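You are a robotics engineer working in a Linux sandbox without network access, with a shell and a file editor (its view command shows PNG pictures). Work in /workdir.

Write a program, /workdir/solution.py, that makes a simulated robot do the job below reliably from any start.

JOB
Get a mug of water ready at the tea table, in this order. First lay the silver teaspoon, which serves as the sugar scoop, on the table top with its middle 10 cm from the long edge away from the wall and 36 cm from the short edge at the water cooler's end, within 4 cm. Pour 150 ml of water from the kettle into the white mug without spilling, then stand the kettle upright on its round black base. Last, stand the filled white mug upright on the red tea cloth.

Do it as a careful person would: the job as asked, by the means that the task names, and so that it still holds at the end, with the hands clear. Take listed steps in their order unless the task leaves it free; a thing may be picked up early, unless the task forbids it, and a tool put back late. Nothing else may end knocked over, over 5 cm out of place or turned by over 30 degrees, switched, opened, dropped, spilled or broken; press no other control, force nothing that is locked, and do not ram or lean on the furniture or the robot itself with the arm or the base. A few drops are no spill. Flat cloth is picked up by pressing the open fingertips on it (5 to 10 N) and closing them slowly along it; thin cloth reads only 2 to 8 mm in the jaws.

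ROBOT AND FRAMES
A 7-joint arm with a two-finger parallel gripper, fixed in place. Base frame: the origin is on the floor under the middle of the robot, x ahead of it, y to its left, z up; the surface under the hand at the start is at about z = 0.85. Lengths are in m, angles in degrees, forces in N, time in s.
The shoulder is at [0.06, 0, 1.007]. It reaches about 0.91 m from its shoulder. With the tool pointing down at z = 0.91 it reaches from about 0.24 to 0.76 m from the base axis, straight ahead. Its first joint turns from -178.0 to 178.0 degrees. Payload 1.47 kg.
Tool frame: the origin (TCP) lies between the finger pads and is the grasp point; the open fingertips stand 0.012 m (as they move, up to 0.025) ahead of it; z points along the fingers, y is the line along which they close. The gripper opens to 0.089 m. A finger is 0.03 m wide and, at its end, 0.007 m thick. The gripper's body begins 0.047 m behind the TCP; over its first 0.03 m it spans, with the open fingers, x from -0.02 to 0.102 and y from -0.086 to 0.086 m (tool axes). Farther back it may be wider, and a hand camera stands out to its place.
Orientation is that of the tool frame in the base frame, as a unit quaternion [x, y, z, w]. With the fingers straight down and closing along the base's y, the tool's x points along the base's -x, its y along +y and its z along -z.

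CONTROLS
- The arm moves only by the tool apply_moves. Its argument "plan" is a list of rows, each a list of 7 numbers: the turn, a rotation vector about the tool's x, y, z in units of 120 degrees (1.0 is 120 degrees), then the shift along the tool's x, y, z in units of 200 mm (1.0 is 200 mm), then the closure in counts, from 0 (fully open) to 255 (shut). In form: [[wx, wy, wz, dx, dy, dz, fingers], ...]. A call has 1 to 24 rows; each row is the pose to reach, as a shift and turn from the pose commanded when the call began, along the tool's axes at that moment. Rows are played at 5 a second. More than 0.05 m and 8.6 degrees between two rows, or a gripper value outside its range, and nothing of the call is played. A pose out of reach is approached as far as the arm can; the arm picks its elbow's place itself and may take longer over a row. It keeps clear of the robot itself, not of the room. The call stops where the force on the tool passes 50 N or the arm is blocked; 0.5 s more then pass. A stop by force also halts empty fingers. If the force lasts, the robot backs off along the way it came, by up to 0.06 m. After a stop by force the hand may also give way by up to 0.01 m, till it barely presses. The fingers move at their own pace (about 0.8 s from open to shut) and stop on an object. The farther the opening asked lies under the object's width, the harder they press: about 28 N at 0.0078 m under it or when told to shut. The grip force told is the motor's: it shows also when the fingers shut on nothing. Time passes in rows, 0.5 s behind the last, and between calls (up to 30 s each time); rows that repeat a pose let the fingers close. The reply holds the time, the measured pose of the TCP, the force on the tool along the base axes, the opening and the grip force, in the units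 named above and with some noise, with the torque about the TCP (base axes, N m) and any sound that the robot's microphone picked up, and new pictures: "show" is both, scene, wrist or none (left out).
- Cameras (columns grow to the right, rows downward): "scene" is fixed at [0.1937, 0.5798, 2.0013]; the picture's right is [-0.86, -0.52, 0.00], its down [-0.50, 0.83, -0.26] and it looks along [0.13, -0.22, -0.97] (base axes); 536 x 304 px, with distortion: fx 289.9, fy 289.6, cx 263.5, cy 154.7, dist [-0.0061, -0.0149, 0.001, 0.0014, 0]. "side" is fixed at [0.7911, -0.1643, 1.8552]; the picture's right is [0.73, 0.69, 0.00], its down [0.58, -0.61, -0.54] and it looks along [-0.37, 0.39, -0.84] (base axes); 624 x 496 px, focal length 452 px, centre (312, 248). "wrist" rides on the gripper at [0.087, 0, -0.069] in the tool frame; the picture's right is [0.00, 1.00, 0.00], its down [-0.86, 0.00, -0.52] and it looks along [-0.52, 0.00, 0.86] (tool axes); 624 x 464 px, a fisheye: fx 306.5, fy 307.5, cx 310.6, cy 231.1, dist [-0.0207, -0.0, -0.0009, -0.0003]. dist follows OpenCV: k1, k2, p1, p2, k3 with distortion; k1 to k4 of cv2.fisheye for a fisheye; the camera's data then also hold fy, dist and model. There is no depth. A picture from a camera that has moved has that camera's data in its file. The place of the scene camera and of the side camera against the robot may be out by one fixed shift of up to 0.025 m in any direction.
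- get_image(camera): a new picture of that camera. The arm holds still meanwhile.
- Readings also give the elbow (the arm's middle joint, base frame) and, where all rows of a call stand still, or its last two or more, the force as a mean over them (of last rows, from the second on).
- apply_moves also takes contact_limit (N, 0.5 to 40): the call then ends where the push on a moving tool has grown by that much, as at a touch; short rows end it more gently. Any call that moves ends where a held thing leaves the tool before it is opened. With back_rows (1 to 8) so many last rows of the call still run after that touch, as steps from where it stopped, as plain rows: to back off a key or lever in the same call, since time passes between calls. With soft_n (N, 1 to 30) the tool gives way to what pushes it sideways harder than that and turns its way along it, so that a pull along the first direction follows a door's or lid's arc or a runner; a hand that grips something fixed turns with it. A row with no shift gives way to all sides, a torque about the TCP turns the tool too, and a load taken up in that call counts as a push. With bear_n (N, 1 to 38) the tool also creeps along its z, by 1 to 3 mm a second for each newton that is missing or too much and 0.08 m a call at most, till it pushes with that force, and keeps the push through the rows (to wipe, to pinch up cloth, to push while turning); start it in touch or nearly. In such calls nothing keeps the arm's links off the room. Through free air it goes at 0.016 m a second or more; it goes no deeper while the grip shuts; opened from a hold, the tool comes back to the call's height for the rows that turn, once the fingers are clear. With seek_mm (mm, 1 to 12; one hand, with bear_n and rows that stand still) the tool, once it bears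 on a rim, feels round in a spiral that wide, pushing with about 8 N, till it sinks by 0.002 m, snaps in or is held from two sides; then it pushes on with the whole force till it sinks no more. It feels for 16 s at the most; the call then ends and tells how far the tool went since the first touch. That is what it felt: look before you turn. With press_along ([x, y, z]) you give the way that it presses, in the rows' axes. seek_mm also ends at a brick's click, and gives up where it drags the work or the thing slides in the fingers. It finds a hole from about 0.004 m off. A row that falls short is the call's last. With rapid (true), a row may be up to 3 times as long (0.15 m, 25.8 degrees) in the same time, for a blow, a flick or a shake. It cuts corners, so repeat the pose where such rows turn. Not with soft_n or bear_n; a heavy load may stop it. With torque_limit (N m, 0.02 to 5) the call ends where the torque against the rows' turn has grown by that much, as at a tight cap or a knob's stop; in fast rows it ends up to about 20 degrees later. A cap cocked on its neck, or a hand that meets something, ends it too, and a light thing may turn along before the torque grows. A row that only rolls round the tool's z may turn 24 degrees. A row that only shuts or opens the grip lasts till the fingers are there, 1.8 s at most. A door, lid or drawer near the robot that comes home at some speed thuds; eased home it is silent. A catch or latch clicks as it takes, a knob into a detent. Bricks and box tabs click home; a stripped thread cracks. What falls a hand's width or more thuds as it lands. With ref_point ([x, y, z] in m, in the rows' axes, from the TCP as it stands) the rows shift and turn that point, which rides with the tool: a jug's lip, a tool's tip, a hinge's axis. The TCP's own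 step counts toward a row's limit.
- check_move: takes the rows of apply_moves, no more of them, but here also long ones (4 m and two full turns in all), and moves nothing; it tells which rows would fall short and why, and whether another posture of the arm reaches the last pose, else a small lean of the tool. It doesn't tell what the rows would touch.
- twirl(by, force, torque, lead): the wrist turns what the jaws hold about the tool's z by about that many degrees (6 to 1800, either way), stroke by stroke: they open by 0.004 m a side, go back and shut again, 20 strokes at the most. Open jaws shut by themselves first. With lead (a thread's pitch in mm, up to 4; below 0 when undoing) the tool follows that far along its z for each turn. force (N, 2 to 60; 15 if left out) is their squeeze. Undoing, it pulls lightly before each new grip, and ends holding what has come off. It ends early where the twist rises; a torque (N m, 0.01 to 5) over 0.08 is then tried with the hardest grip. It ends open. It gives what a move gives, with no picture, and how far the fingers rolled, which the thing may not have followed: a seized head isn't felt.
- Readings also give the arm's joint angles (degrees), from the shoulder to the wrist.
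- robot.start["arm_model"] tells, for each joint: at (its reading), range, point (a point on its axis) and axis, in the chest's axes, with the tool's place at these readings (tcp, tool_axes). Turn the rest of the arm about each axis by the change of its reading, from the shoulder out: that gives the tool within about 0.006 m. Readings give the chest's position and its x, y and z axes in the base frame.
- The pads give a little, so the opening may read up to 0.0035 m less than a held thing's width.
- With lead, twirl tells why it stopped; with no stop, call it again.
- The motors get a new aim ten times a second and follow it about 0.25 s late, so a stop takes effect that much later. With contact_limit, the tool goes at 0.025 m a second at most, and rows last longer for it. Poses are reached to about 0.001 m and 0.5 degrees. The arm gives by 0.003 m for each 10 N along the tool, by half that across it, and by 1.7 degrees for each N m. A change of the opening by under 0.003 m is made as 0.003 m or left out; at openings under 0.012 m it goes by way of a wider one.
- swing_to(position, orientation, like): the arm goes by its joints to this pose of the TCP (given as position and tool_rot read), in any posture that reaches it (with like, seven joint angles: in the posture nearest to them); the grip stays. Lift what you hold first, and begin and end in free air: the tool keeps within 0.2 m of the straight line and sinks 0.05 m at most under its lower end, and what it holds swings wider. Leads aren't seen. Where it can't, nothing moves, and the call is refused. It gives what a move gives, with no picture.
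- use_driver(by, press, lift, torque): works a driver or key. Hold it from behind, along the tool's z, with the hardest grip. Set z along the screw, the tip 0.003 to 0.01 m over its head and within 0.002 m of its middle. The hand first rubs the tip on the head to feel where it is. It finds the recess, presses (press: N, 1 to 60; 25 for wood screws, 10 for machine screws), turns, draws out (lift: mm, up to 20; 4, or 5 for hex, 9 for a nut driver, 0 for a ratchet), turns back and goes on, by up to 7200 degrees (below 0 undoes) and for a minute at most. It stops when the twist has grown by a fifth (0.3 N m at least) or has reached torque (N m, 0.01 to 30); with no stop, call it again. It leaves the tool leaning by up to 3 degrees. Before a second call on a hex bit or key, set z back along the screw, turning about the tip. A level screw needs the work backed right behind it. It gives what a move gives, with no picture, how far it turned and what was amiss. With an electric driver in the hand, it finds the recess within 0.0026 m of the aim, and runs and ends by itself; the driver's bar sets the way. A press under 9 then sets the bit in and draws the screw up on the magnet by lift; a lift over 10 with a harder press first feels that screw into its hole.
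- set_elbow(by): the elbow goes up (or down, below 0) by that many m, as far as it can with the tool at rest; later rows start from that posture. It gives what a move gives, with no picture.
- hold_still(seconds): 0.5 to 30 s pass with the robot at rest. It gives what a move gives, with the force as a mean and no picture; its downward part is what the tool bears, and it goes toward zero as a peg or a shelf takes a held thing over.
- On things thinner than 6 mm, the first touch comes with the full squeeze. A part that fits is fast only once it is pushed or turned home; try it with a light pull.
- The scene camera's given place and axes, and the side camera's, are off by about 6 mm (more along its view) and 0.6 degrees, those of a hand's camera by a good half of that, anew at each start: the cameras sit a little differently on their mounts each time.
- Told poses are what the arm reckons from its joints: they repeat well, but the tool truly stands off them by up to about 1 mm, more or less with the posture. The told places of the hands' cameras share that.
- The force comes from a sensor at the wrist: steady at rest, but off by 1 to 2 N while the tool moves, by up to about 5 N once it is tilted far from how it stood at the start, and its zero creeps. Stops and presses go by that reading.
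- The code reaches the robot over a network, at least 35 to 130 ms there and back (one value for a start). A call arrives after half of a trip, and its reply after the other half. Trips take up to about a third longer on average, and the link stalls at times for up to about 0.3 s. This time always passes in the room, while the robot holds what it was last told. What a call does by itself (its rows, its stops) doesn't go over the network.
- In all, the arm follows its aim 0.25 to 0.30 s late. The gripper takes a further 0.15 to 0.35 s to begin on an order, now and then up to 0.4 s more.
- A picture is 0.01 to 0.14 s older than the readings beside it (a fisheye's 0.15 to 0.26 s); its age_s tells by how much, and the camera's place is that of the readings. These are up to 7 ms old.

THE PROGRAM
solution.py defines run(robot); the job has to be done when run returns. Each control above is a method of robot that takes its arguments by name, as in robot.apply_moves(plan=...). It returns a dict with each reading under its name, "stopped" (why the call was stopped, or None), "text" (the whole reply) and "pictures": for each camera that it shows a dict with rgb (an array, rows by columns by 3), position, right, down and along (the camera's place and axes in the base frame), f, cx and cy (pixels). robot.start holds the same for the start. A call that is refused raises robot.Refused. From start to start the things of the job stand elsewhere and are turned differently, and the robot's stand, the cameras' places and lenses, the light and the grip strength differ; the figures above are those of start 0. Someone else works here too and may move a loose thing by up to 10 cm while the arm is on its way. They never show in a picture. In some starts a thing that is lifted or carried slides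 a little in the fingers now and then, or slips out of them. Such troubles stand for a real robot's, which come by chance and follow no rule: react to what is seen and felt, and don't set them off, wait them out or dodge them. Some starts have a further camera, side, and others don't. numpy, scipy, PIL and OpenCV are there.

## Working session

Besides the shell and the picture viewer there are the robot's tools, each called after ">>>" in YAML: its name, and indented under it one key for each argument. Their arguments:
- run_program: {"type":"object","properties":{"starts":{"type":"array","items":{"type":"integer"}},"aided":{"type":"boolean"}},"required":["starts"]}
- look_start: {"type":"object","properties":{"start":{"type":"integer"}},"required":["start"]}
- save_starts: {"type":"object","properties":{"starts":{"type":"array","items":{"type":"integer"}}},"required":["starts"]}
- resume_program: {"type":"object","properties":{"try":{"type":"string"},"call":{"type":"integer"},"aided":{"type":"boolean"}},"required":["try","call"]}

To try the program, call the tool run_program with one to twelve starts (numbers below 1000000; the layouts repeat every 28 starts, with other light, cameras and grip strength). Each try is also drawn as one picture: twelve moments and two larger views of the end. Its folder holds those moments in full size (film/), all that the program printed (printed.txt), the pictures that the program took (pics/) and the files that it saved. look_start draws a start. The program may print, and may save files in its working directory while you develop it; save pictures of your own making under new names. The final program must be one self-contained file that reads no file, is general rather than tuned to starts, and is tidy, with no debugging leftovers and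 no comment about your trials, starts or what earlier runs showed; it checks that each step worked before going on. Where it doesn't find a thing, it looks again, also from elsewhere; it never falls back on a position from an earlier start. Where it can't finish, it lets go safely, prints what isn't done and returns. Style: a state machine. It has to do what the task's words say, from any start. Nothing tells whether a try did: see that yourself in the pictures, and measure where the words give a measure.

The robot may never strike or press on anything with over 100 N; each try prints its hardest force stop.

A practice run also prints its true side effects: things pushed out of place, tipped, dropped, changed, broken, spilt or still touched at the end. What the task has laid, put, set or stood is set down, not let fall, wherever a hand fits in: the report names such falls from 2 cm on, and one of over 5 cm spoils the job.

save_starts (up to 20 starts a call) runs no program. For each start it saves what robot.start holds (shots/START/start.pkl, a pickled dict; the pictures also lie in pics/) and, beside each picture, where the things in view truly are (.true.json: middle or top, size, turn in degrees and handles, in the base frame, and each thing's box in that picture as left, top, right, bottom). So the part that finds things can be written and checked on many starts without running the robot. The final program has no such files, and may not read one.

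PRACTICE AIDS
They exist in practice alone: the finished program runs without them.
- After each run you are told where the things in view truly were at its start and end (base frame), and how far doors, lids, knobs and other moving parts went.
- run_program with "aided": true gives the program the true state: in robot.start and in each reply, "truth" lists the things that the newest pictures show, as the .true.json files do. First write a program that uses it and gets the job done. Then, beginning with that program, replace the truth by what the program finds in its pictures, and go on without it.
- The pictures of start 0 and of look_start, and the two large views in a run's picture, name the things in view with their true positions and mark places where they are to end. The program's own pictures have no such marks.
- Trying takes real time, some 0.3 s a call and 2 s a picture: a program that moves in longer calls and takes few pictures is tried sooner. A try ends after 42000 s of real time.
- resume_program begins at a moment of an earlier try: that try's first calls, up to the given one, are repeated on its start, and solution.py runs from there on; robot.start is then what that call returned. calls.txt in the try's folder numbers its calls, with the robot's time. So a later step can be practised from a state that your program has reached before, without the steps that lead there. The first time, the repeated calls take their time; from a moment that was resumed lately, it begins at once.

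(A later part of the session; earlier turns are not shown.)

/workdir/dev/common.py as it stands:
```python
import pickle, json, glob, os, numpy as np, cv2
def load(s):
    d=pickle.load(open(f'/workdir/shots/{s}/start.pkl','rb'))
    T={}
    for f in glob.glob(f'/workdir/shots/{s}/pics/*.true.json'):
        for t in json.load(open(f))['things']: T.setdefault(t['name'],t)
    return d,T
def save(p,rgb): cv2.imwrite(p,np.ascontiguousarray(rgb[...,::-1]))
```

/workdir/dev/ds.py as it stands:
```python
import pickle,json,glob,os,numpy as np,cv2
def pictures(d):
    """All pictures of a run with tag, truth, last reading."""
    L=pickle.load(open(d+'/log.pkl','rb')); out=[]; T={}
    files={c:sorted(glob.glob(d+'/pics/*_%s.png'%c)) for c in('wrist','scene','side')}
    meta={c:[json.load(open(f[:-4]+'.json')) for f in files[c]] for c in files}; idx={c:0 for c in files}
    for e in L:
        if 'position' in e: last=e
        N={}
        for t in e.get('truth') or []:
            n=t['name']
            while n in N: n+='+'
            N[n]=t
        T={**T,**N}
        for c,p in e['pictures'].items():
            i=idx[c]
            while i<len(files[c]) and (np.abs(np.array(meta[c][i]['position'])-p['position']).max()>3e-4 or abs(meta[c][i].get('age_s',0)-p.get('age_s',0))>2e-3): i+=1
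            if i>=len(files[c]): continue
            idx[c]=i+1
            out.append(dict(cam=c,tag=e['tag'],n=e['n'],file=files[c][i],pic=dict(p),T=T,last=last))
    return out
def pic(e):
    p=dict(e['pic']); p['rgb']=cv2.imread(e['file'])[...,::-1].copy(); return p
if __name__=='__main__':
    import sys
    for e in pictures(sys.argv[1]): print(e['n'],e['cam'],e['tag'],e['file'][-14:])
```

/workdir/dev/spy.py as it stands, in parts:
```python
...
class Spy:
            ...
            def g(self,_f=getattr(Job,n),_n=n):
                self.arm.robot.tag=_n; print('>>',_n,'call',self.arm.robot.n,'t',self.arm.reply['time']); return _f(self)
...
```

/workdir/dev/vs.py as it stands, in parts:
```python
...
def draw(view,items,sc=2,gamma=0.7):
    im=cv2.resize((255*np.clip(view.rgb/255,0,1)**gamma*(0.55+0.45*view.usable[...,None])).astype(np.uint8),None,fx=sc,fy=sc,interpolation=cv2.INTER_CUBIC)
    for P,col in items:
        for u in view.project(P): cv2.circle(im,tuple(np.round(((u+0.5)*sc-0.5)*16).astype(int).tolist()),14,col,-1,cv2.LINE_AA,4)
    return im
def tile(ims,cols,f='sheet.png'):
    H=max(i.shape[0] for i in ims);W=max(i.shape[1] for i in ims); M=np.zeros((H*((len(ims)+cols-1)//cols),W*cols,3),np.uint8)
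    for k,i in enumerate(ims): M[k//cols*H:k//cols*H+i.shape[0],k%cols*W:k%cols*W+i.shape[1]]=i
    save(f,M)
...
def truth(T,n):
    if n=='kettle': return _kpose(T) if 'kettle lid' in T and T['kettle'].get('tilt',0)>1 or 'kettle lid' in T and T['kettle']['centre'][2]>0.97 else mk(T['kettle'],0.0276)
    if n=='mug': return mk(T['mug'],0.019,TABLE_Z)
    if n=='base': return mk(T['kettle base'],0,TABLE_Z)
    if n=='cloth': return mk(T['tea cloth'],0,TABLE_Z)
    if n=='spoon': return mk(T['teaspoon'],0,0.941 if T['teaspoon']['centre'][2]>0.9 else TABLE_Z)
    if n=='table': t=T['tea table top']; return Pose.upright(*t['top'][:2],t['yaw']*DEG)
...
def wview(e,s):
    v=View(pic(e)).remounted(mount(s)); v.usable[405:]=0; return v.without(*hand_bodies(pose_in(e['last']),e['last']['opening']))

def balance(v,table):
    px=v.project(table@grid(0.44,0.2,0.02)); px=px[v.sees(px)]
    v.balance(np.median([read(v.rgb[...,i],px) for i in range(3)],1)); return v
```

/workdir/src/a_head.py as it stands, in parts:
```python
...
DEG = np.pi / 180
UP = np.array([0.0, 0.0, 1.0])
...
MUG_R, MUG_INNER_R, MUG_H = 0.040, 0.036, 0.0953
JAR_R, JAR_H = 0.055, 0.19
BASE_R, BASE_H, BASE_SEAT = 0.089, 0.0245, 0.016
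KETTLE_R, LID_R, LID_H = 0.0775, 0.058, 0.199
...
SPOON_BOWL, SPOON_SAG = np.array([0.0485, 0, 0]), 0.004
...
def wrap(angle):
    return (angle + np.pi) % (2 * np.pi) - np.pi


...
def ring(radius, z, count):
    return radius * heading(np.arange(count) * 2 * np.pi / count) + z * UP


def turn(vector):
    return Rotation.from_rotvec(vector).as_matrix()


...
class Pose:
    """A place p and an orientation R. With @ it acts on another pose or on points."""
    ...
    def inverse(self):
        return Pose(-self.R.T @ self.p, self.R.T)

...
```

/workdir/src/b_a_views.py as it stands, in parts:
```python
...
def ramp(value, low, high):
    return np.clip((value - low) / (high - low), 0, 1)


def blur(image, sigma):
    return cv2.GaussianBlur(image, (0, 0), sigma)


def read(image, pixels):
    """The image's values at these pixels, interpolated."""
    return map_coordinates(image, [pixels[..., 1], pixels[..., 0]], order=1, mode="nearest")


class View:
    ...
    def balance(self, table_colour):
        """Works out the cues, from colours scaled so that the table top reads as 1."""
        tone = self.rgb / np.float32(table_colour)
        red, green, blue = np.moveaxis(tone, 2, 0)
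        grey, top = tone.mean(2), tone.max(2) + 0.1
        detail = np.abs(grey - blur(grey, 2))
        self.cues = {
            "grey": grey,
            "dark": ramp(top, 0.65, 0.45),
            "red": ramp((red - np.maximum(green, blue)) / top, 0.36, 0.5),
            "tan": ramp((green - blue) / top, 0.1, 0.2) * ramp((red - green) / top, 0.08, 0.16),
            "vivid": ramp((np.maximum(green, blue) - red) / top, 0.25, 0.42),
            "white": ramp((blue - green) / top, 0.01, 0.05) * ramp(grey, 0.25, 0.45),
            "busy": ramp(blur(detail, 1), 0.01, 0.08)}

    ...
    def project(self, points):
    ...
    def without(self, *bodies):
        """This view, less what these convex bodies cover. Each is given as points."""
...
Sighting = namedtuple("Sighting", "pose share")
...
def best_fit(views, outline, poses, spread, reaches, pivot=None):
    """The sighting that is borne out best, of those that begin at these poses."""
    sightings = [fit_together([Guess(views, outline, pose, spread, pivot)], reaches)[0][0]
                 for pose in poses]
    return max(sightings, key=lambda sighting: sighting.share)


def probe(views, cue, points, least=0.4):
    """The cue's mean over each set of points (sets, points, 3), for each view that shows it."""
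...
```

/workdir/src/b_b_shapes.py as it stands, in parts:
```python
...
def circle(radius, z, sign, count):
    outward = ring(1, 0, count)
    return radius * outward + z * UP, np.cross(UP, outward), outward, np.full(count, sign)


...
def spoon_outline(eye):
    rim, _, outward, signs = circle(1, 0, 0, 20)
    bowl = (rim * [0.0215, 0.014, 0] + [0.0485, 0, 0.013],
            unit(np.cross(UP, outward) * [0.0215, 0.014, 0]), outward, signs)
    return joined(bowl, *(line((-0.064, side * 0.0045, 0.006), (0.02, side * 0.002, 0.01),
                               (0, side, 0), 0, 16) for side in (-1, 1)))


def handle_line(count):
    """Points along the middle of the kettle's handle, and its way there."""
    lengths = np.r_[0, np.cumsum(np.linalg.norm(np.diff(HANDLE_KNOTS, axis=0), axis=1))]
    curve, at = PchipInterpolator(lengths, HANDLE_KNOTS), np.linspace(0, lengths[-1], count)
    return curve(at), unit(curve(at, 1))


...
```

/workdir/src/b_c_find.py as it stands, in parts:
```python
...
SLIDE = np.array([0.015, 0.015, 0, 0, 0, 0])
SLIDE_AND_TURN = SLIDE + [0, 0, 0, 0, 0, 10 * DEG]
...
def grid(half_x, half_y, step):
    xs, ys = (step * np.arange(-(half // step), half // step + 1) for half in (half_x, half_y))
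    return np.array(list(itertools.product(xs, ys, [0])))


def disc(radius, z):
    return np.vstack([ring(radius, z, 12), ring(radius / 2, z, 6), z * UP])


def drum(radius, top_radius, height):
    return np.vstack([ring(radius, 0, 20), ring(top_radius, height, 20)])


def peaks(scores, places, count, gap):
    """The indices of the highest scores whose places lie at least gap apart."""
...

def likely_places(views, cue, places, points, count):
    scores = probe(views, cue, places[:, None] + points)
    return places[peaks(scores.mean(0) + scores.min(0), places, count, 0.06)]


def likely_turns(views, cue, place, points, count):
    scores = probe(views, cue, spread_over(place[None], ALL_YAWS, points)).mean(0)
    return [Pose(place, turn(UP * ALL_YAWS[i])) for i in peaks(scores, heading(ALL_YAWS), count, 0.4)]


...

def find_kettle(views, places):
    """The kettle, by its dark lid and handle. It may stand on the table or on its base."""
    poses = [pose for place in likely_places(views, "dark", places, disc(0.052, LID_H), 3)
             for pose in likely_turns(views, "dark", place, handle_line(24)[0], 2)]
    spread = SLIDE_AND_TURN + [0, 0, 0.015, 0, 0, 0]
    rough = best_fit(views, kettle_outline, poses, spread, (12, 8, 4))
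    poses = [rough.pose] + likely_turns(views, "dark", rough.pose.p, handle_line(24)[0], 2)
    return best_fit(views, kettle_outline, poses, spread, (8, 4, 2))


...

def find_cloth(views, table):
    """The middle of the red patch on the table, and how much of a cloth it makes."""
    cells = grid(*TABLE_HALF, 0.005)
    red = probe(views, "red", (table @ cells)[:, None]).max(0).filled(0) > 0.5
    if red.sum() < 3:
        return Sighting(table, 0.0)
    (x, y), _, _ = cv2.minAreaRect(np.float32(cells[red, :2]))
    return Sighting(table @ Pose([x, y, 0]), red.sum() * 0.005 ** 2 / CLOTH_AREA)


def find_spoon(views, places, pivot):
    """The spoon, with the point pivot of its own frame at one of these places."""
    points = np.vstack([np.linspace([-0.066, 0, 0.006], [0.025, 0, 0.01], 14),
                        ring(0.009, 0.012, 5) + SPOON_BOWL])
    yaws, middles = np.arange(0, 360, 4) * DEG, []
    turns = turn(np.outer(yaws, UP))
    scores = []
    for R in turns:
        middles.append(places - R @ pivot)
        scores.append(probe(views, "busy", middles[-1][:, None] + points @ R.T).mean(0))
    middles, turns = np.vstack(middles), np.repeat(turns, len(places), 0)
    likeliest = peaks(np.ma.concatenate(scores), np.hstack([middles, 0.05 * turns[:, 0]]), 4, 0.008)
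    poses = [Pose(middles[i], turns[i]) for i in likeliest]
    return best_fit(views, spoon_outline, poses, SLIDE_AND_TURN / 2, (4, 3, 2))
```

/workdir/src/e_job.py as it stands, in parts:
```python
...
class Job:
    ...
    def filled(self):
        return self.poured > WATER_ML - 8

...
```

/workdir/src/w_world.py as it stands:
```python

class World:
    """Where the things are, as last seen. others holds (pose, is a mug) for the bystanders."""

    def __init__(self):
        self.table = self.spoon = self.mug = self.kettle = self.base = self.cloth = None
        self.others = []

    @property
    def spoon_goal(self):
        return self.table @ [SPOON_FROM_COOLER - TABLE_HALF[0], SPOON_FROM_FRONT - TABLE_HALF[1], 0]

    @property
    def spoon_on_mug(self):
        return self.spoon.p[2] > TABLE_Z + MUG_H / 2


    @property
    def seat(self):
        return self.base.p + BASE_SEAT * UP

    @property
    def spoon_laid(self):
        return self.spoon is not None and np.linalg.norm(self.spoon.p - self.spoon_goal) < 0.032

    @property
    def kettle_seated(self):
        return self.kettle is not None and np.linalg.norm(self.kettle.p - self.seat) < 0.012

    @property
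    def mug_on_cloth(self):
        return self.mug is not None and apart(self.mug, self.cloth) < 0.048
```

```bash
cd /workdir; python3 - <<'E'
s=open('src/b_c_find.py').read()
a=s.index("def likely_places"); b=s.index("def likely_turns")
s=s[:a]+'''def likely_places(views, cue, places, points, around, count):
    """The places where the cue is strongest on a thing's points, as against those round it."""
    scores = probe(views, cue, places[:, None] + points)
    scores = scores.mean(0) + scores.min(0) - probe(views, cue, places[:, None] + around).mean(0)
    return places[peaks(scores, places, count, 0.05)]


'''+s[b:]
a=s.index("def find_kettle"); b=s.index("def find_cloth")
s=s[:a]+'''def find_kettle(views, places, seats):
    """The kettle, by its dark lid and handle. It stands at one of the places or of the seats."""
    spots = likely_places(views, "dark", places, disc(LID_R - 0.006, LID_H),
                          ring(LID_R + 0.015, LID_H, 12), 3)
    sightings = []
    for spot in [*spots, *seats]:
        poses = likely_turns(views, "dark", spot, handle_line(24)[0], 3)
        sightings.append(best_fit(views, kettle_outline, poses, SLIDE_AND_TURN, (12, 6, 3)))
    rough = max(sightings, key=lambda sighting: sighting.share).pose
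    return best_fit(views, kettle_outline, [rough], SLIDE_AND_TURN + [0, 0, 0.01, 0, 0, 0], (6, 3, 2))


def find_base(views, places):
    spots = likely_places(views, "dark", places, disc(BASE_R - 0.006, BASE_SEAT),
                          ring(BASE_R + 0.015, 0, 12), 2)
    return best_fit(views, base_outline, map(Pose, spots), SLIDE, (10, 5, 2))


def find_mug(views, places, colour):
    """A mug, by its colour and its rim."""
    wall = np.vstack([ring(MUG_R - 0.006, z, 10) for z in (0.01, 0.04)])
    spots = likely_places(views, colour, places, wall, ring(MUG_R + 0.04, 0.04, 12), 4)
    pose, share = best_fit(views, mug_outline, map(Pose, spots), SLIDE, (14, 8, 4, 2))
    handle = np.array([(0.055, 0, 0.082), (0.066, 0, 0.075), (0.072, 0, 0.06), (0.066, 0, 0.04)])
    return Sighting(likely_turns(views, colour, pose.p, handle, 1)[0], share)


def find_jar(views, places):
    """The sugar jar, by its wooden lid."""
    lid = disc(JAR_R - 0.008, JAR_H)
    (spot,) = likely_places(views, "tan", places, lid, ring(JAR_R + 0.008, JAR_H, 16), 1)
    return Sighting(Pose(spot), probe(views, "tan", (spot + lid)[None]).mean(0).filled(0)[0])


'''+s[b:]
a=s.index("def find_spoon")
s=s[:a]+'''def find_spoon(views, places, pivot):
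    """The spoon, by its glints. The point pivot of its own frame is at one of the places."""
    stem = np.linspace([-0.066, 0, 0.006], [0.02, 0, 0.01], 10)
    bowl = SPOON_BOWL + ring(1, 0.012, 8) * [0.018, 0.012, 1]
    turns = np.repeat(turn(np.outer(np.arange(0, 360, 4) * DEG, UP)), len(places), 0)
    middles = np.tile(places, (len(turns) // len(places), 1)) - turns @ pivot
    scores = sum(probe(views, "busy", middles[:, None] + part @ turns.transpose(0, 2, 1)).mean(0)
                 for part in (stem, bowl))
    likeliest = peaks(scores, np.hstack([middles, 0.05 * turns[:, 0]]), 4, 0.008)
    return best_fit(views, spoon_outline, [Pose(middles[i], turns[i]) for i in likeliest],
                    SLIDE_AND_TURN / 2, (4, 3, 2))
'''
open('src/b_c_find.py','w').write(s)
s=open('src/b_b_shapes.py').read()
s=s.replace("circle(1, 0, 0, 20)","circle(1, 0, 0, 32)").replace("(0, side, 0), 0, 16) for side","(0, side, 0), 0, 10) for side").replace("[0.0485, 0, 0.013]","SPOON_BOWL + 0.013 * UP")
open('src/b_b_shapes.py','w').write(s)
E
cd dev; cat > f2.py <<'E'
from vs import *
def err(r,t): return '%s %.0f q%.2f'%(np.round((r.pose.p-t.p)*1000).astype(int),wrap(r.pose.yaw-t.yaw)/DEG,r.share)
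for d in sorted(glob.glob('../data/013_start*')):
    s=int(d.split('start')[1]); P=[e for e in pictures(d)]
    groups=[];g=[]
    for e in P:
        if 'survey' in e['tag']:
            if e['cam']=='wrist': g.append(e)
            else: groups.append(g); g=[]
    for gi,S in enumerate(groups[:5]):
        if not S: continue
        t0=time.time(); T=S[-1]['T']; V=[wview(e,s) for e in S]; tab=truth(T,'table'); out=[]
        V=[balance(v,tab) for v in V]; places=tab@grid(0.45,0.22,0.01)
        k=find_kettle(V,places,[truth(T,'base').p+BASE_SEAT*UP] if gi else []); out.append('K '+err(k,truth(T,'kettle')))
        V=[v.without(k.pose@drum(KETTLE_R+.004,LID_R+.006,0.21)) for v in V]
        b=find_base(V,places); out.append('B q%.2f'%b.share)
        j=find_jar(V,places); out.append('J %s q%.2f'%(np.round((tab.inverse()@j.pose.p)[:2],2),j.share))
        V=[v.without(j.pose@drum(JAR_R+.004,JAR_R+.006,JAR_H)) for v in V]
        for i in range(3):
            m=find_mug(V,places,'vivid'); rel=tab.inverse()@m.pose; out.append('q%.2f'%(m.share))
            if i<2: V=[v.without(m.pose@drum(MUG_R+.003,MUG_R+.003,MUG_H)) for v in V]
        m=find_mug(V,places,'white'); out.append('M '+err(m,truth(T,'mug')))
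        sp=find_spoon(V,m.pose.p+grid(.02,.02,.004)+(MUG_H-SPOON_SAG)*UP,np.zeros(3)); out.append('Sm '+err(sp,truth(T,'spoon')))
        V=[v.without(m.pose@drum(MUG_R+.003,MUG_R+.003,MUG_H),b.pose@drum(BASE_R+.004,BASE_R+.004,BASE_H)) for v in V]
        spots=likely_places(V,'busy',places,disc(0.015,0.012),ring(0.035,0,12),4)
        sp=max((find_spoon(V,p+grid(.012,.012,.004),SPOON_BOWL) for p in spots),key=lambda r:r.share); out.append('St '+err(sp,truth(T,'spoon')))
        print(s,gi,*out,'%.1fs'%(time.time()-t0),sep='|',flush=True)
E
timeout 500 python3 f2.py | sed 's/  */ /g'
```

```text
57|0|K [-1 4 0] -0 q0.82|B q0.97|J [0.34 0.1 ] q0.90|q0.90|q0.86|q0.33|M [-3 2 0] 0 q0.84|Sm [-2 4 0] 1 q0.85|St [297 112 -91] -84 q0.73|2.2s
57|1|K [-1 4 0] -0 q0.83|B q0.92|J [0.34 0.1 ] q0.88|q0.91|q0.86|q0.30|M [-3 2 0] 0 q0.94|Sm [ 163 -104 91] 37 q0.54|St [1 5 0] 1 q0.90|2.2s
57|2|K [-2 5 0] -0 q0.66|B q0.41|J [0.34 0.1 ] q0.88|q0.89|q0.88|q0.31|M [-3 2 0] 0 q0.93|Sm [ 188 -130 91] -13 q0.44|St [1 4 0] 1 q0.90|2.0s
57|3|K [-2 4 0] -0 q0.66|B q0.43|J [0.34 0.1 ] q0.88|q0.93|q0.89|q0.26|M [-2 2 0] 0 q0.89|Sm [ 319 -283 91] 23 q0.52|St [-1 3 0] -1 q0.90|2.1s
58|0|K [ 4 -1 -1] -1 q0.81|B q0.96|J [ 0.43 -0.17] q0.88|q0.93|q0.91|q0.25|M [ 0 -2 0] 0 q0.81|Sm [ 2 -1 0] 0 q0.83|St [-378 289 -91] 96 q0.82|1.6s
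58|1|K [ 3 -2 0] -1 q0.82|B q0.99|J [ 0.43 -0.15] q0.85|q0.97|q0.93|q0.26|M [ 0 -3 0] -5 q0.90|Sm [ 153 -170 91] 45 q0.47|St [ 6 -2 0] -0 q0.94|1.4s
63|0|K [ 0 0 -2] -0 q0.80|B q0.95|J [0.34 0.1 ] q0.87|q0.90|q0.90|q0.30|M [-3 -2 0] 0 q0.88|Sm [-3 0 0] 1 q0.85|St [427 30 -91] 84 q0.79|1.5s
63|1|K [ 0 0 -1] -0 q0.81|B q0.95|J [0.34 0.1 ] q0.88|q0.94|q0.89|q0.19|M [-3 -2 0] 0 q0.94|Sm [105 -95 91] 18 q0.46|St [552 -74 0] 99 q0.83|1.5s
65|0|K [ 0 0 -2] -1 q0.79|B q0.89|J [0.34 0.1 ] q0.83|q0.86|q0.80|q0.29|M [-4 -2 0] 0 q0.74|Sm [-1 0 0] -1 q0.84|St [413 106 -91] 87 q0.75|1.6s
65|1|K [-1 0 -2] -0 q0.80|B q0.91|J [0.34 0.1 ] q0.86|q0.83|q0.76|q0.33|M [-3 -2 0] 0 q0.83|Sm [ 116 -169 91] 131 q0.47|St [-1 -1 0] -1 q0.90|1.8s
65|2|K [-1 2 -2] -0 q0.65|B q0.46|J [0.34 0.1 ] q0.86|q0.86|q0.75|q0.20|M [-3 -2 0] 0 q0.86|Sm [ 117 -170 91] 131 q0.45|St [-1 -1 0] -1 q0.95|1.5s
65|3|K [-1 1 -1] -0 q0.62|B q0.46|J [0.34 0.1 ] q0.84|q0.84|q0.79|q0.23|M [-1 -2 0] -5 q0.71|Sm [ 295 -238 91] 38 q0.51|St [-1 -1 0] -1 q0.89|1.5s
66|0|K [ 2 1 -1] -0 q0.69|B q0.75|J [0.34 0.1 ] q0.88|q0.82|q0.76|q0.27|M [ 2 -1 0] 0 q0.76|Sm [2 0 0] -0 q0.78|St [250 214 -91] 78 q0.69|1.6s
66|1|K [ 2 1 -1] -0 q0.68|B q0.69|J [0.34 0.1 ] q0.88|q0.78|q0.76|q0.35|M [ 1 -1 0] 0 q0.87|Sm [ 119 -101 91] 20 q0.47|St [7 2 0] 2 q0.79|1.9s
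68|0|K [ 2 0 -2] -0 q0.76|B q0.87|J [0.34 0.1 ] q0.91|q0.91|q0.88|q0.34|M [ 0 -2 0] 0 q0.80|Sm [1 1 0] -0 q0.78|St [427 36 -91] 92 q0.68|1.6s
68|1|K [ 3 0 -2] -0 q0.79|B q0.87|J [0.34 0.1 ] q0.92|q0.90|q0.85|q0.26|M [ 0 -2 0] 0 q0.89|Sm [ 129 -131 91] -25 q0.47|St [1 0 0] 1 q0.95|1.6s
68|2|K [ 1 0 -5] -2 q0.76|B q0.55|J [0.34 0.1 ] q0.91|q0.89|q0.82|q0.17|M [ 0 -2 0] 0 q0.91|Sm [ 125 -134 91] -23 q0.45|St [ 1 -1 0] 0 q0.92|1.5s
68|3|K [ 1 -2 -3] -2 q0.77|B q0.65|J [0.34 0.1 ] q0.90|q0.86|q0.81|q0.23|M [ 0 -2 0] 0 q0.93|Sm [114 -95 91] 12 q0.41|St [1 0 0] -0 q0.94|1.5s
68|4|K [ 1 -2 -4] -2 q0.76|B q0.64|J [0.34 0.1 ] q0.91|q0.84|q0.84|q0.31|M [ 0 -2 0] 0 q0.90|Sm [ 143 -130 91] -12 q0.42|St [1 0 0] -0 q0.93|1.6s
69|0|K [-1 1 0] -1 q0.76|B q0.99|J [0.34 0.1 ] q0.81|q0.98|q0.94|q0.25|M [0 2 0] 0 q0.86|Sm [1 3 0] -0 q0.86|St [250 217 -91] 83 q0.74|1.5s
69|1|K [-2 0 1] -1 q0.74|B q0.99|J [ 0.43 -0.17] q0.88|q0.98|q0.96|q0.23|M [0 2 0] 0 q0.96|Sm [107 -90 91] 4 q0.46|St [0 5 0] 0 q0.79|1.5s
69|2|K [ 0 4 -1] 1 q0.77|B q0.97|J [0.34 0.1 ] q0.83|q0.99|q0.95|q0.26|M [0 2 0] 0 q0.97|Sm [105 -86 91] 5 q0.47|St [0 3 0] -1 q0.82|1.4s
69|3|K [-2 2 1] 2 q0.75|B q0.51|J [0.34 0.1 ] q0.84|q0.94|q0.93|q0.22|M [0 1 0] 0 q0.96|Sm [104 -84 91] 8 q0.51|St [-1 3 0] -0 q0.83|1.5s
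69|4|K [-2 3 1] 1 q0.73|B q0.38|J [ 0.43 -0.17] q0.85|q0.97|q0.95|q0.25|M [1 1 0] 0 q0.99|Sm [ 287 -253 91] 15 q0.64|St [0 4 0] -0 q0.77|1.6s
71|0|K [0 1 1] -1 q0.65|B q0.90|J [0.34 0.1 ] q0.84|q0.75|q0.72|q0.27|M [-1 1 0] -5 q0.74|Sm [0 2 0] -0 q0.83|St [441 15 -91] 84 q0.81|1.8s
71|1|K [0 2 0] -1 q0.68|B q0.90|J [0.34 0.1 ] q0.84|q0.76|q0.70|q0.32|M [-2 1 0] 0 q0.83|Sm [ 77 -41 91] 15 q0.40|St [-1 2 0] -1 q0.92|1.7s
72|0|K [ 0 -3 -3] 1 q0.81|B q0.93|J [0.34 0.1 ] q0.82|q0.74|q0.74|q0.34|M [-1 -5 0] 0 q0.77|Sm [ 0 -3 0] -0 q0.83|St [442 17 -91] 86 q0.78|1.7s
72|1|K [ 0 -3 -3] 1 q0.81|B q0.94|J [0.34 0.1 ] q0.84|q0.76|q0.72|q0.29|M [-2 -5 0] 0 q0.88|Sm [ 116 -131 91] -10 q0.44|St [ 1 -3 0] -2 q0.81|1.7s
74|0|K [0 2 0] -0 q0.81|B q0.94|J [ 0.42 -0.17] q0.91|q0.96|q0.96|q0.24|M [368 9 0] -45 q0.39|Sm [370 -9 0] -45 q0.61|St [447 43 -91] 62 q0.70|1.7s
74|1|K [0 2 1] -0 q0.82|B q0.98|J [ 0.42 -0.17] q0.91|q0.97|q0.95|q0.23|M [-2 -1 0] 5 q0.96|Sm [ 125 -133 91] 47 q0.51|St [1 1 0] 0 q0.96|1.7s
74|2|K [ 0 1 -1] -1 q0.75|B q0.42|J [0.33 0.1 ] q0.80|q0.98|q0.94|q0.25|M [-346 408 0] -65 q0.37|Sm [-190 233 91] -62 q0.80|St [-1 0 0] -0 q0.89|1.7s
74|3|K [0 1 0] -2 q0.71|B q0.38|J [ 0.42 -0.14] q0.87|q0.95|q0.94|q0.24|M [-3 0 0] 2 q0.94|Sm [ 198 -126 91] 16 q0.42|St [0 1 0] 1 q0.90|1.9s
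74|4|K [0 1 0] -1 q0.72|B q0.47|J [ 0.42 -0.17] q0.93|q0.96|q0.94|q0.17|M [-1 -1 0] -3 q0.96|Sm [ 305 -245 91] 48 q0.58|St [3 0 0] -1 q0.90|2.2s
76|0|K [-1 -1 -1] -0 q0.83|B q0.98|J [0.34 0.1 ] q0.81|q0.90|q0.86|q0.28|M [-4 -2 0] 0 q0.87|Sm [-1 0 0] -0 q0.87|St [403 102 -91] 83 q0.77|2.1s
76|1|K [-1 -1 -1] -0 q0.83|B q0.95|J [0.34 0.09] q0.82|q0.89|q0.85|q0.25|M [-4 -2 0] 0 q0.93|Sm [ 114 -177 91] -62 q0.45|St [-3 -2 0] -1 q0.92|2.2s
82|0|K [0 3 0] 0 q0.73|B q0.95|J [0.34 0.1 ] q0.87|q0.91|q0.87|q0.29|M [-1 1 0] -5 q0.84|Sm [1 3 0] -0 q0.90|St [-185 258 -91] -170 q0.71|1.8s
```

```bash
cd /workdir/dev; cat > s6.py <<'E'
from vs import *
ims=[]
for s,k in ((74,1),(63,4),(66,4)):
    d='../data/013_start%d'%s; e=[e for e in pictures(d) if e['cam']=='wrist' and 'survey' in e['tag']][k]; v=balance(wview(e,s),truth(e['T'],'table')); C=v.cues
    g=C['grey']; K=cv2.getStructuringElement(cv2.MORPH_ELLIPSE,(9,9)); th=cv2.morphologyEx(g,cv2.MORPH_CLOSE,K)-cv2.morphologyEx(g,cv2.MORPH_OPEN,K)
    crop=lambda a: cv2.resize(a[40:330,130:560],None,fx=1.45,fy=1.45,interpolation=cv2.INTER_CUBIC)
    ims+=[crop(np.clip(v.rgb*1.5,0,255).astype(np.uint8)),crop((255*np.dstack([C['white']]*3)).astype(np.uint8)),crop((255*np.dstack([ramp(blur(th,1),0.04,0.25)]*3)).astype(np.uint8))]
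tile(ims,3)
E
python3 s6.py
```

```text
(no output)
```

View /workdir/dev/sheet.png

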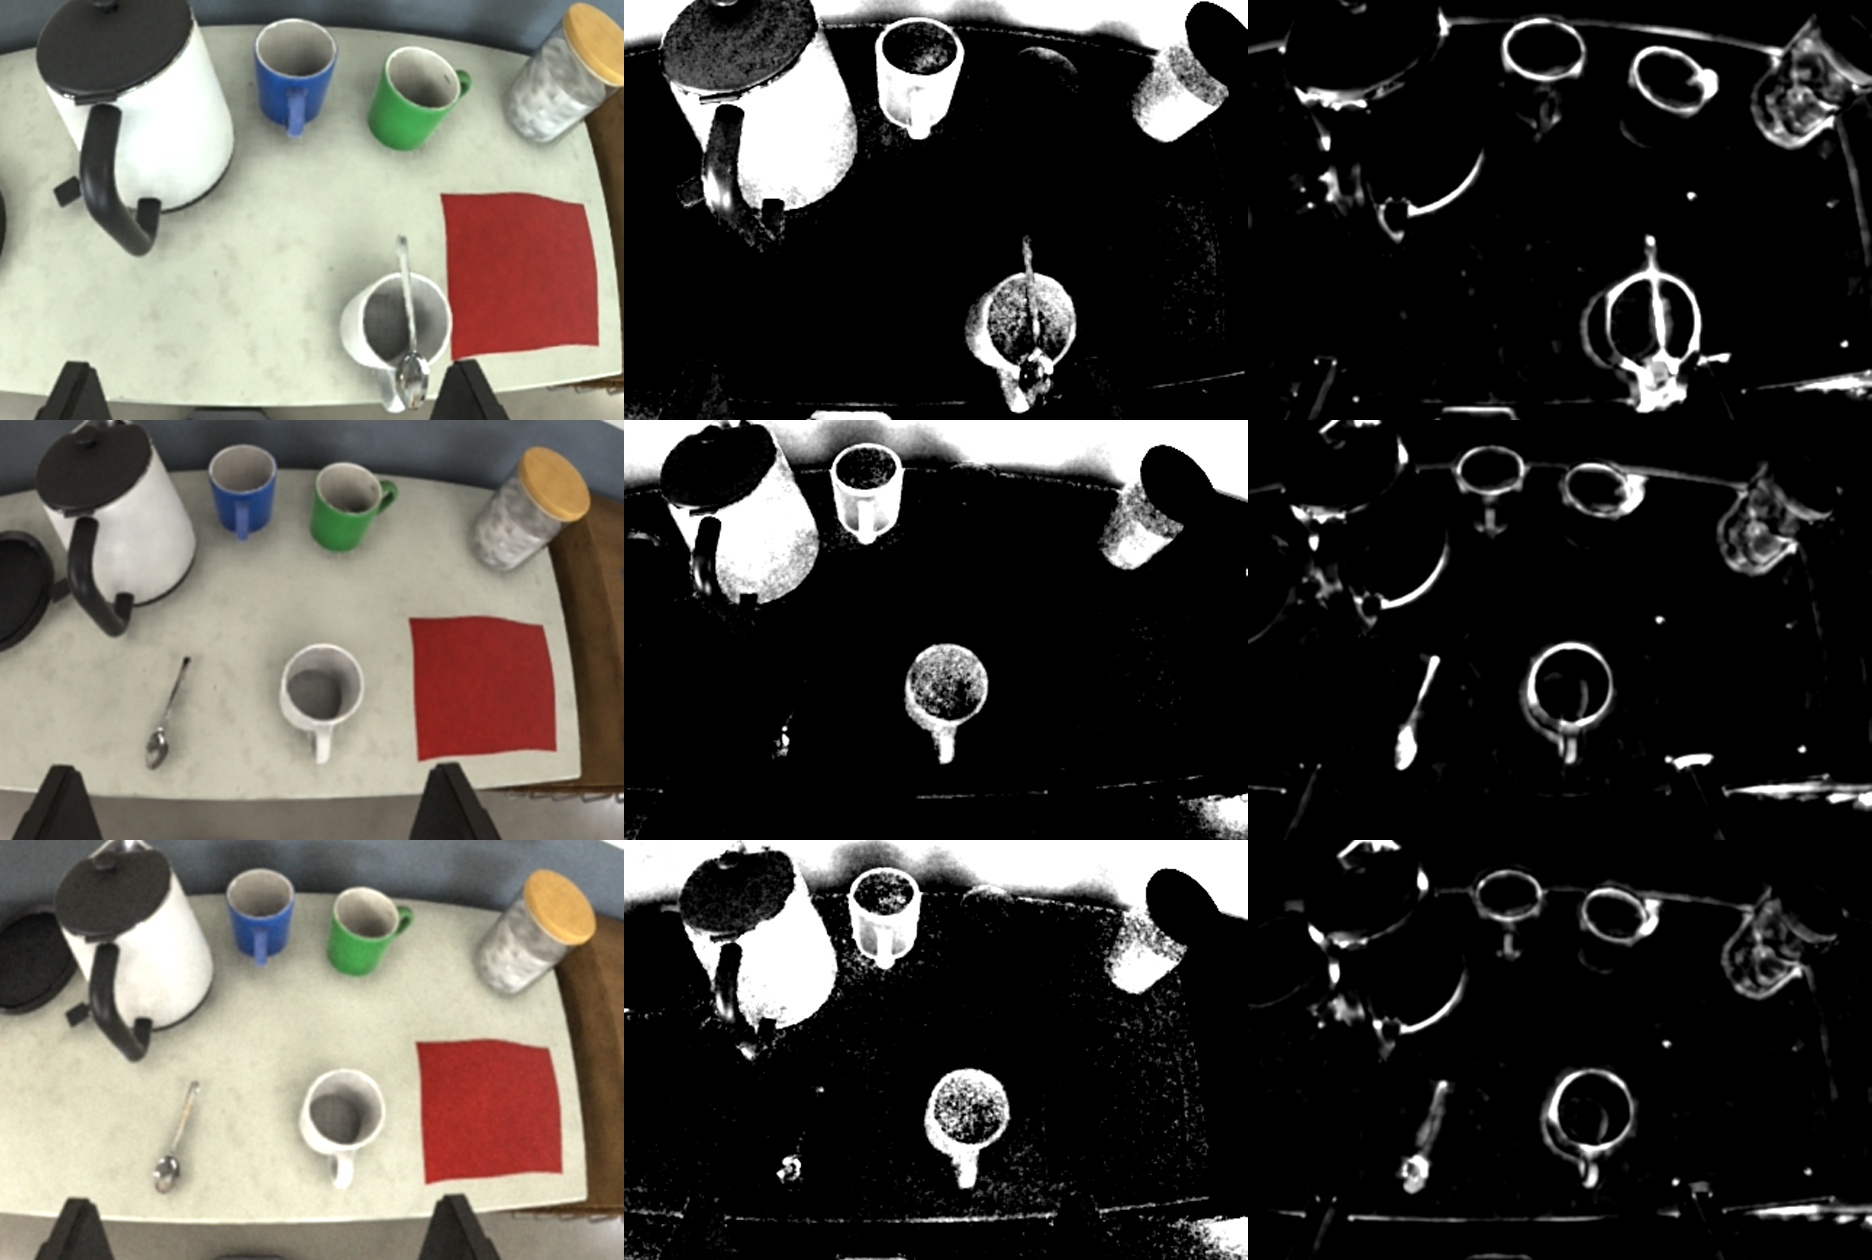

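```bash
cd /workdir; python3 - <<'E'
s=open('src/b_a_views.py').read()
s=s.replace('''        detail = np.abs(grey - blur(grey, 2))
''','''        brush = cv2.getStructuringElement(cv2.MORPH_ELLIPSE, (9, 9))
        streaks = sum(cv2.morphologyEx(grey, kind, brush)
                      for kind in (cv2.MORPH_TOPHAT, cv2.MORPH_BLACKHAT))
''').replace('''"busy": ramp(blur(detail, 1), 0.01, 0.08)}''','''"thin": ramp(blur(streaks, 1.2), 0.04, 0.22)}''')
open('src/b_a_views.py','w').write(s)
s=open('src/b_c_find.py').read()
s=s.replace('''    scores = probe(views, cue, places[:, None] + points)
    scores = scores.mean(0) + scores.min(0) - probe(views, cue, places[:, None] + around).mean(0)
    return places[peaks(scores, places, count, 0.05)]''','''    on, off = (probe(views, cue, places[:, None] + part) for part in (points, around))
    return places[peaks(on.mean(0) - off.mean(0) + 0.5 * on.min(0), places, count, 0.05)]''')
a=s.index("def find_mug"); b=s.index("def find_jar")
s=s[:a]+'''def find_mugs(views, places):
    """What may be mugs, by their rims: a list of (its sighting, whether it is white)."""
    rim, inside = ring(MUG_R - 0.002, MUG_H, 16), ring(MUG_R - 0.016, MUG_H, 8)
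    wall = np.vstack([ring(MUG_R - 0.006, z, 10) for z in (0.01, 0.04)])
    handle = np.array([(0.055, 0, 0.082), (0.066, 0, 0.075), (0.072, 0, 0.06), (0.066, 0, 0.04)])
    mugs = []
    for spot in likely_places(views, "thin", places, rim, inside, 6):
        pose, share = best_fit(views, mug_outline, [Pose(spot)], SLIDE, (6, 3, 2))
        white = average(views, "vivid", pose @ wall) < 0.25
        (pose,) = likely_turns(views, "white" if white else "vivid", pose.p, handle, 1)
        mugs.append((Sighting(pose, share), white))
    return mugs


'''+s[b:]
s=s.replace('probe(views, "tan", (spot + lid)[None]).mean(0).filled(0)[0])','average(views, "tan", spot + lid))')
s=s.replace('''def likely_places''','''def average(views, cue, points):
    return probe(views, cue, points[None]).mean(0).filled(0)[0]


def likely_places''',1)
s=s.replace('"busy"','"thin"').replace('''    return best_fit(views, spoon_outline, [Pose(middles[i], turns[i]) for i in likeliest],
                    SLIDE_AND_TURN / 2, (4, 3, 2))''','''    pose, share = best_fit(views, spoon_outline, [Pose(middles[i], turns[i]) for i in likeliest],
                           SLIDE_AND_TURN / 2, (4, 3, 2))
    glints = [average(views, "thin", pose @ part) for part in (stem, bowl)]
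    if DBG: print(np.round(glints, 2), end='')
    return Sighting(pose, share * ramp(min(glints), 0.1, 0.35))
DBG=1''').replace("[0.018, 0.012, 1]","[0.015, 0.009, 1]")
open('src/b_c_find.py','w').write(s)
s=open('dev/f2.py').read()
a=s.index("        for i in range(3)"); b=s.index("        sp=find_spoon")
s=s[:a]+'''        M=find_mugs(V,tab@grid(.44,.21,.006)); out.append(' '.join('%s%.2f'%('cw'[int(w)],m.share) for m,w in M))
        m=max((m for m,w in M if w),key=lambda m:m.share); out.append('M '+err(m,truth(T,'mug')))
        V=[v.without(*[o.pose@drum(MUG_R+.003,MUG_R+.003,MUG_H) for o,w in M if not w and o.share>.55]) for v in V]
'''+s[b:]
s=s.replace("'busy'","'thin'").replace("out.append('K '+err(k,truth(T,'kettle')))","").replace("out.append('B q%.2f'%b.share)","").replace("disc(0.015,0.012),ring(0.035,0,12),4","disc(0.012,0.012),ring(0.035,0,12),3")
open('dev/f2.py','w').write(s)
E
cd dev; timeout 500 python3 f2.py | sed 's/  */ /g'
```

```text
[0.54 0.99][0.43 0. ][0. 0.82][0.29 0.95]57|0|J [0.34 0.1 ] q0.90|w0.84 c0.91 c0.86 w0.29 w0.20 w0.18|M [-3 2 0] 0 q0.84|Sm [-1 4 0] 0 q0.84|St [289 116 -91] -63 q0.50|1.9s
[0.15 0.54][0.63 0.97][0.24 1. ][0.38 0.84]57|1|J [0.33 0.1 ] q0.86|w0.94 c0.85 c0.91 c0.37 w0.21 w0.16|M [-3 2 0] 0 q0.94|Sm [ 190 -129 91] -5 q0.08|St [-2 4 0] 1 q0.91|1.8s
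[0.14 0.58][0.59 0.97][0.57 0.81][0.42 0.93]57|2|J [0.34 0.1 ] q0.88|w0.94 c0.89 c0.88 w0.29 w0.13 w0.24|M [-3 2 0] 0 q0.94|Sm [ 188 -126 91] 1 q0.08|St [3 4 0] 0 q0.92|1.7s
[0.47 0.37][0.58 0.99][0. 0.][0.27 0.87]57|3|J [0.33 0.1 ] q0.85|w0.89 c0.89 c0.93 w0.24 w0.31 w0.27|M [-2 2 0] 0 q0.89|Sm [ 284 -278 91] -169 q0.53|St [-2 2 0] -1 q0.90|1.8s
[0.75 0.92][0.24 0.97][0.29 0.84][0.43 0.96]58|0|J [ 0.43 -0.17] q0.88|c0.93 c0.91 w0.81 w0.24 w0.20 w0.33|M [ 0 -2 0] 0 q0.81|Sm [3 1 0] 0 q0.79|St [-390 401 -91] 177 q0.67|1.8s
[0.21 0.85][0.83 0.98][0. 0.8][0.55 0.7 ]58|1|J [ 0.43 -0.15] q0.85|w0.90 c0.97 c0.93 w0.28 w0.30 w0.18|M [ 0 -3 0] -5 q0.90|Sm [ 164 -181 91] 29 q0.23|St [ 6 -2 0] -0 q0.94|1.8s
[0.55 0.92][0.45 1. ][0.27 0.78][0.36 0.7 ]63|0|J [0.34 0.1 ] q0.87|c0.89 c0.90 w0.88 w0.18 w0.21 w0.18|M [-3 -2 0] 0 q0.88|Sm [-2 0 0] -0 q0.84|St [309 141 -91] -78 q0.68|1.8s
[0.13 0.46][0.71 0.85][0.46 1. ][0.28 0. ]63|1|J [0.34 0.1 ] q0.88|w0.94 c0.89 c0.94 w0.15 w0.33 w0.32|M [-3 -2 0] 0 q0.94|Sm [ 128 -126 91] -3 q0.06|St [-5 -1 0] -1 q0.85|1.8s
[0.69 0.89][0.18 0.97][0.27 0.84][0.09 0. ]65|0|J [0.34 0.1 ] q0.83|c0.79 c0.86 w0.74 w0.23 w0.33 w0.25|M [-4 -2 0] 0 q0.74|Sm [-1 0 0] -1 q0.84|St [283 160 -91] -2 q0.32|1.8s
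[0.13 0.51][0.74 0.94][0.27 0.79][0.25 0. ]65|1|J [0.34 0.1 ] q0.86|c0.76 w0.83 c0.83 w0.25 w0.11 w0.32|M [-3 -2 0] 0 q0.83|Sm [ 131 -153 91] 1 q0.05|St [-1 -1 0] -1 q0.92|1.5s
[0.24 0.38][0.62 0.94][0.23 0. ][0.28 0.64]65|2|J [0.34 0.1 ] q0.86|c0.75 w0.86 c0.85 w0.25 w0.24 w0.29|M [-3 -2 0] 0 q0.86|Sm [ 153 -171 91] 14 q0.32|St [-1 -1 0] -0 q0.92|1.2s
[0.32 0.62][0.56 0.87][0.28 0.85][0.23 0. ]65|3|J [0.34 0.1 ] q0.84|w0.71 c0.82 c0.79 w0.23 w0.20 w0.28|M [-1 -2 0] -5 q0.71|Sm [ 293 -231 91] 36 q0.42|St [-1 -1 0] -1 q0.90|1.2s
[0.51 0.78][0.45 0.74][0.17 0.93][0. 0.91]66|0|J [0.34 0.1 ] q0.88|w0.76 c0.76 c0.77 w0.23 w0.18 w0.22|M [ 2 -1 0] 0 q0.76|Sm [5 3 0] 1 q0.82|St [315 149 -91] -78 q0.67|1.2s
[0.11 0.52][0.54 0.87][0.48 0.98][0.25 0. ]66|1|J [0.34 0.1 ] q0.88|w0.87 c0.74 c0.79 w0.20 w0.28 w0.17|M [ 2 -1 0] 0 q0.87|Sm [ 140 -130 91] -13 q0.03|St [4 0 0] 2 q0.77|1.6s
[0.56 0.91][0.56 0.99][0.55 0. ][0.01 0. ]68|0|J [0.34 0.1 ] q0.91|c0.91 c0.87 w0.80 w0.21 w0.16 w0.37|M [ 0 -2 0] 0 q0.80|Sm [1 1 0] -0 q0.78|St [315 142 -91] -73 q0.64|1.6s
[0.21 0.45][0.61 0.92][0.55 0.91][0.39 0.64]68|1|J [0.34 0.1 ] q0.92|c0.85 c0.90 w0.89 w0.20 w0.13 w0.39|M [ 0 -2 0] 0 q0.89|Sm [ 125 -134 91] -23 q0.22|St [3 0 0] 2 q0.90|1.5s
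[0.16 0.39][0.54 1. ][0.47 0.93][0.33 0.6 ]68|2|J [0.34 0.1 ] q0.91|c0.88 c0.83 w0.91 w0.20 w0.11 w0.32|M [ 0 -2 0] 0 q0.91|Sm [ 124 -134 91] -23 q0.10|St [ 1 -1 0] 0 q0.92|1.5s
[0.11 0.47][0.55 0.98][0.5 0.92][0.31 0.6 ]68|3|J [0.34 0.1 ] q0.90|c0.81 c0.85 w0.93 w0.17 w0.12 w0.30|M [ 0 -2 0] 0 q0.93|Sm [ 128 -123 91] -13 q0.01|St [1 0 0] -0 q0.94|1.5s
[0.11 0.46][0.49 0.91][0.5 0.98][0.46 0.5 ]68|4|J [0.34 0.1 ] q0.91|c0.84 c0.84 w0.90 w0.19 w0.15 w0.29|M [ 0 -2 0] 0 q0.90|Sm [ 137 -135 91] -21 q0.02|St [ 1 -1 0] -1 q0.92|1.5s
[0.63 0.89][0.52 1. ][0.27 0. ][0.32 0.73]69|0|J [0.33 0.1 ] q0.84|c0.94 c0.98 w0.85 w0.25 w0.16 w0.32|M [0 2 0] 0 q0.85|Sm [1 3 0] -0 q0.86|St [313 147 -91] -77 q0.71|1.7s
[0.13 0.45][0.51 1. ][0.51 0.96][0.24 0.71]69|1|J [0.34 0.1 ] q0.83|c0.96 w0.96 c0.98 w0.33 w0.20 w0.36|M [0 2 0] 0 q0.96|Sm [ 127 -120 91] -24 q0.06|St [3 3 0] -0 q0.83|1.7s
[0.17 0.39][0.48 0.94][0.66 0.91][0.1 0. ]69|2|J [0.34 0.1 ] q0.83|c0.95 w0.97 c0.99 w0.28 w0.22 w0.25|M [0 2 0] 0 q0.97|Sm [ 109 -121 91] -33 q0.14|St [1 3 0] -1 q0.85|1.5s
[0.13 0.47][0.47 1. ][0.53 0.87][0.22 0. ]69|3|J [0.34 0.1 ] q0.84|c0.93 w0.96 c0.94 w0.35 w0.34 w0.18|M [0 1 0] 0 q0.96|Sm [ 128 -121 91] -24 q0.05|St [1 3 0] -1 q0.79|1.3s
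[0.28 0.55][0.54 0.74][0.44 0.95][0.21 0.79]69|4|J [0.33 0.1 ] q0.84|w0.98 c0.97 c0.95 w0.20 w0.16 w0.37|M [1 1 0] 0 q0.98|Sm [ 288 -243 91] 7 q0.34|St [5 6 0] -0 q0.81|1.2s
[0.64 0.94][0.61 0.81][0. 0.71][0.15 0.35]71|0|J [0.34 0.1 ] q0.84|c0.72 c0.75 w0.10 w0.71 w0.18 w0.14|M [-1 1 0] -5 q0.71|Sm [1 3 0] 0 q0.79|St [318 146 -91] -86 q0.67|1.5s
[0.09 0.57][0.62 0.94][0.65 0.96][0.46 0. ]71|1|J [0.34 0.1 ] q0.84|c0.69 c0.77 w0.83 w0.18 w0.32 w0.22|M [-2 1 0] 0 q0.83|Sm [ 77 -46 91] 8 q0.00|St [-1 2 0] -1 q0.92|1.6s
[0.54 0.67][0.58 1. ][0.29 0.72][0.28 0. ]72|0|J [0.34 0.1 ] q0.82|c0.76 c0.76 w0.77 w0.11 w0.13 w0.11|M [-1 -5 0] 0 q0.77|Sm [ 0 -3 0] -0 q0.83|St [310 139 -91] -75 q0.66|1.5s
[0.14 0.47][0.32 0.8 ][0.59 0.95][0. 0.65]72|1|J [0.34 0.1 ] q0.84|w0.88 c0.73 c0.75 w0.10 w0.19 w0.18|M [-2 -5 0] 0 q0.88|Sm [ 115 -127 91] -5 q0.06|St [ 1 -3 0] -2 q0.72|1.6s
[0.7 0.96][0.33 0.87][0.53 0.71][0.39 0.83]74|0|J [ 0.42 -0.17] q0.91|c0.96 c0.96 w0.88 w0.32 w0.33 w0.25|M [-2 -1 0] 5 q0.88|Sm [-1 1 0] 0 q0.84|St [-412 464 -91] 90 q0.87|1.7s
[0.09 0.55][0.87 0.96][0.14 0.86][0.42 0. ]74|1|J [0.33 0.1 ] q0.82|c0.97 w0.96 c0.96 w0.18 w0.27 w0.13|M [-2 -1 0] 5 q0.96|Sm [ 136 -145 91] 47 q0.00|St [-1 1 0] 0 q0.95|1.5s
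[0.17 0.59][0.75 0.97][0. 0.8][0.04 0. ]74|2|J [0.33 0.1 ] q0.80|w0.97 c0.94 c0.97 w0.27 w0.18 w0.26|M [-2 0 0] 5 q0.97|Sm [ 131 -170 91] 67 q0.13|St [0 0 0] -0 q0.93|1.2s
[0.1 0.43][0.74 0.96][0.34 0.77][0.07 0. ]74|3|J [0.33 0.1 ] q0.78|w0.94 c0.95 c0.96 w0.35 w0.19 w0.13|M [-3 0 0] 2 q0.94|Sm [ 188 -122 91] 16 q0.00|St [3 1 0] -1 q0.92|1.4s
[0.39 0.6 ][0.71 0.97][0.06 0. ][0.11 0.82]74|4|J [0.33 0.1 ] q0.80|w0.96 c0.97 c0.94 w0.19 w0.19 w0.10|M [-1 -1 0] -3 q0.96|Sm [ 301 -269 91] 7 q0.57|St [2 1 0] -0 q0.95|1.2s
[0.7 0.89][0.51 0.99][0. 0.84][0.26 0.96]76|0|J [0.34 0.1 ] q0.81|w0.88 c0.86 c0.89 w0.25 w0.24 w0.21|M [-4 -2 0] 0 q0.88|Sm [-5 -3 0] -0 q0.77|St [421 87 -91] 85 q0.78|1.3s
[0.13 0.64][0.73 0.95][0.31 0.85][0.73 0.84]76|1|J [0.34 0.09] q0.82|w0.93 c0.84 c0.89 w0.22 w0.20 w0.15|M [-4 -2 0] 0 q0.93|Sm [ 136 -163 91] 34 q0.05|St [-3 -2 0] -1 q0.92|1.1s
[0.61 0.93][0.53 1. ][0.45 0.91][0.44 0.61]82|0|J [0.34 0.1 ] q0.87|c0.87 w0.84 c0.91 w0.24 w0.17 w0.20|M [-1 1 0] -5 q0.84|Sm [1 3 0] -0 q0.90|St [460 7 -91] 86 q0.74|1.2s
```

```bash
cd /workdir/dev; cat > s7.py <<'E'
from vs import *
ims=[]
for s in (74,63,58):
    d='../data/013_start%d'%s; S=[e for e in pictures(d) if e['cam']=='wrist' and 'survey' in e['tag']][:3]; tab=truth(S[0]['T'],'table')
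    for e in S:
        v=balance(wview(e,s),tab); p=tab@Pose([0.36,0.125,0]); q=tab@Pose([0.34,0.1,0])
        im=draw(v,[(p@drum(0.05,0.055,0.16),(255,0,0)),(q@drum(0.055,0.055,0.19),(0,255,255))],2); c=(v.project(p@[0,0,0.09])*2).astype(int); im=np.pad(im,((200,200),(200,200),(0,0)))
        ims.append(im[c[1]:c[1]+400,c[0]:c[0]+400])
tile(ims,5)
E
python3 s7.py
```

```text
(no output)
```

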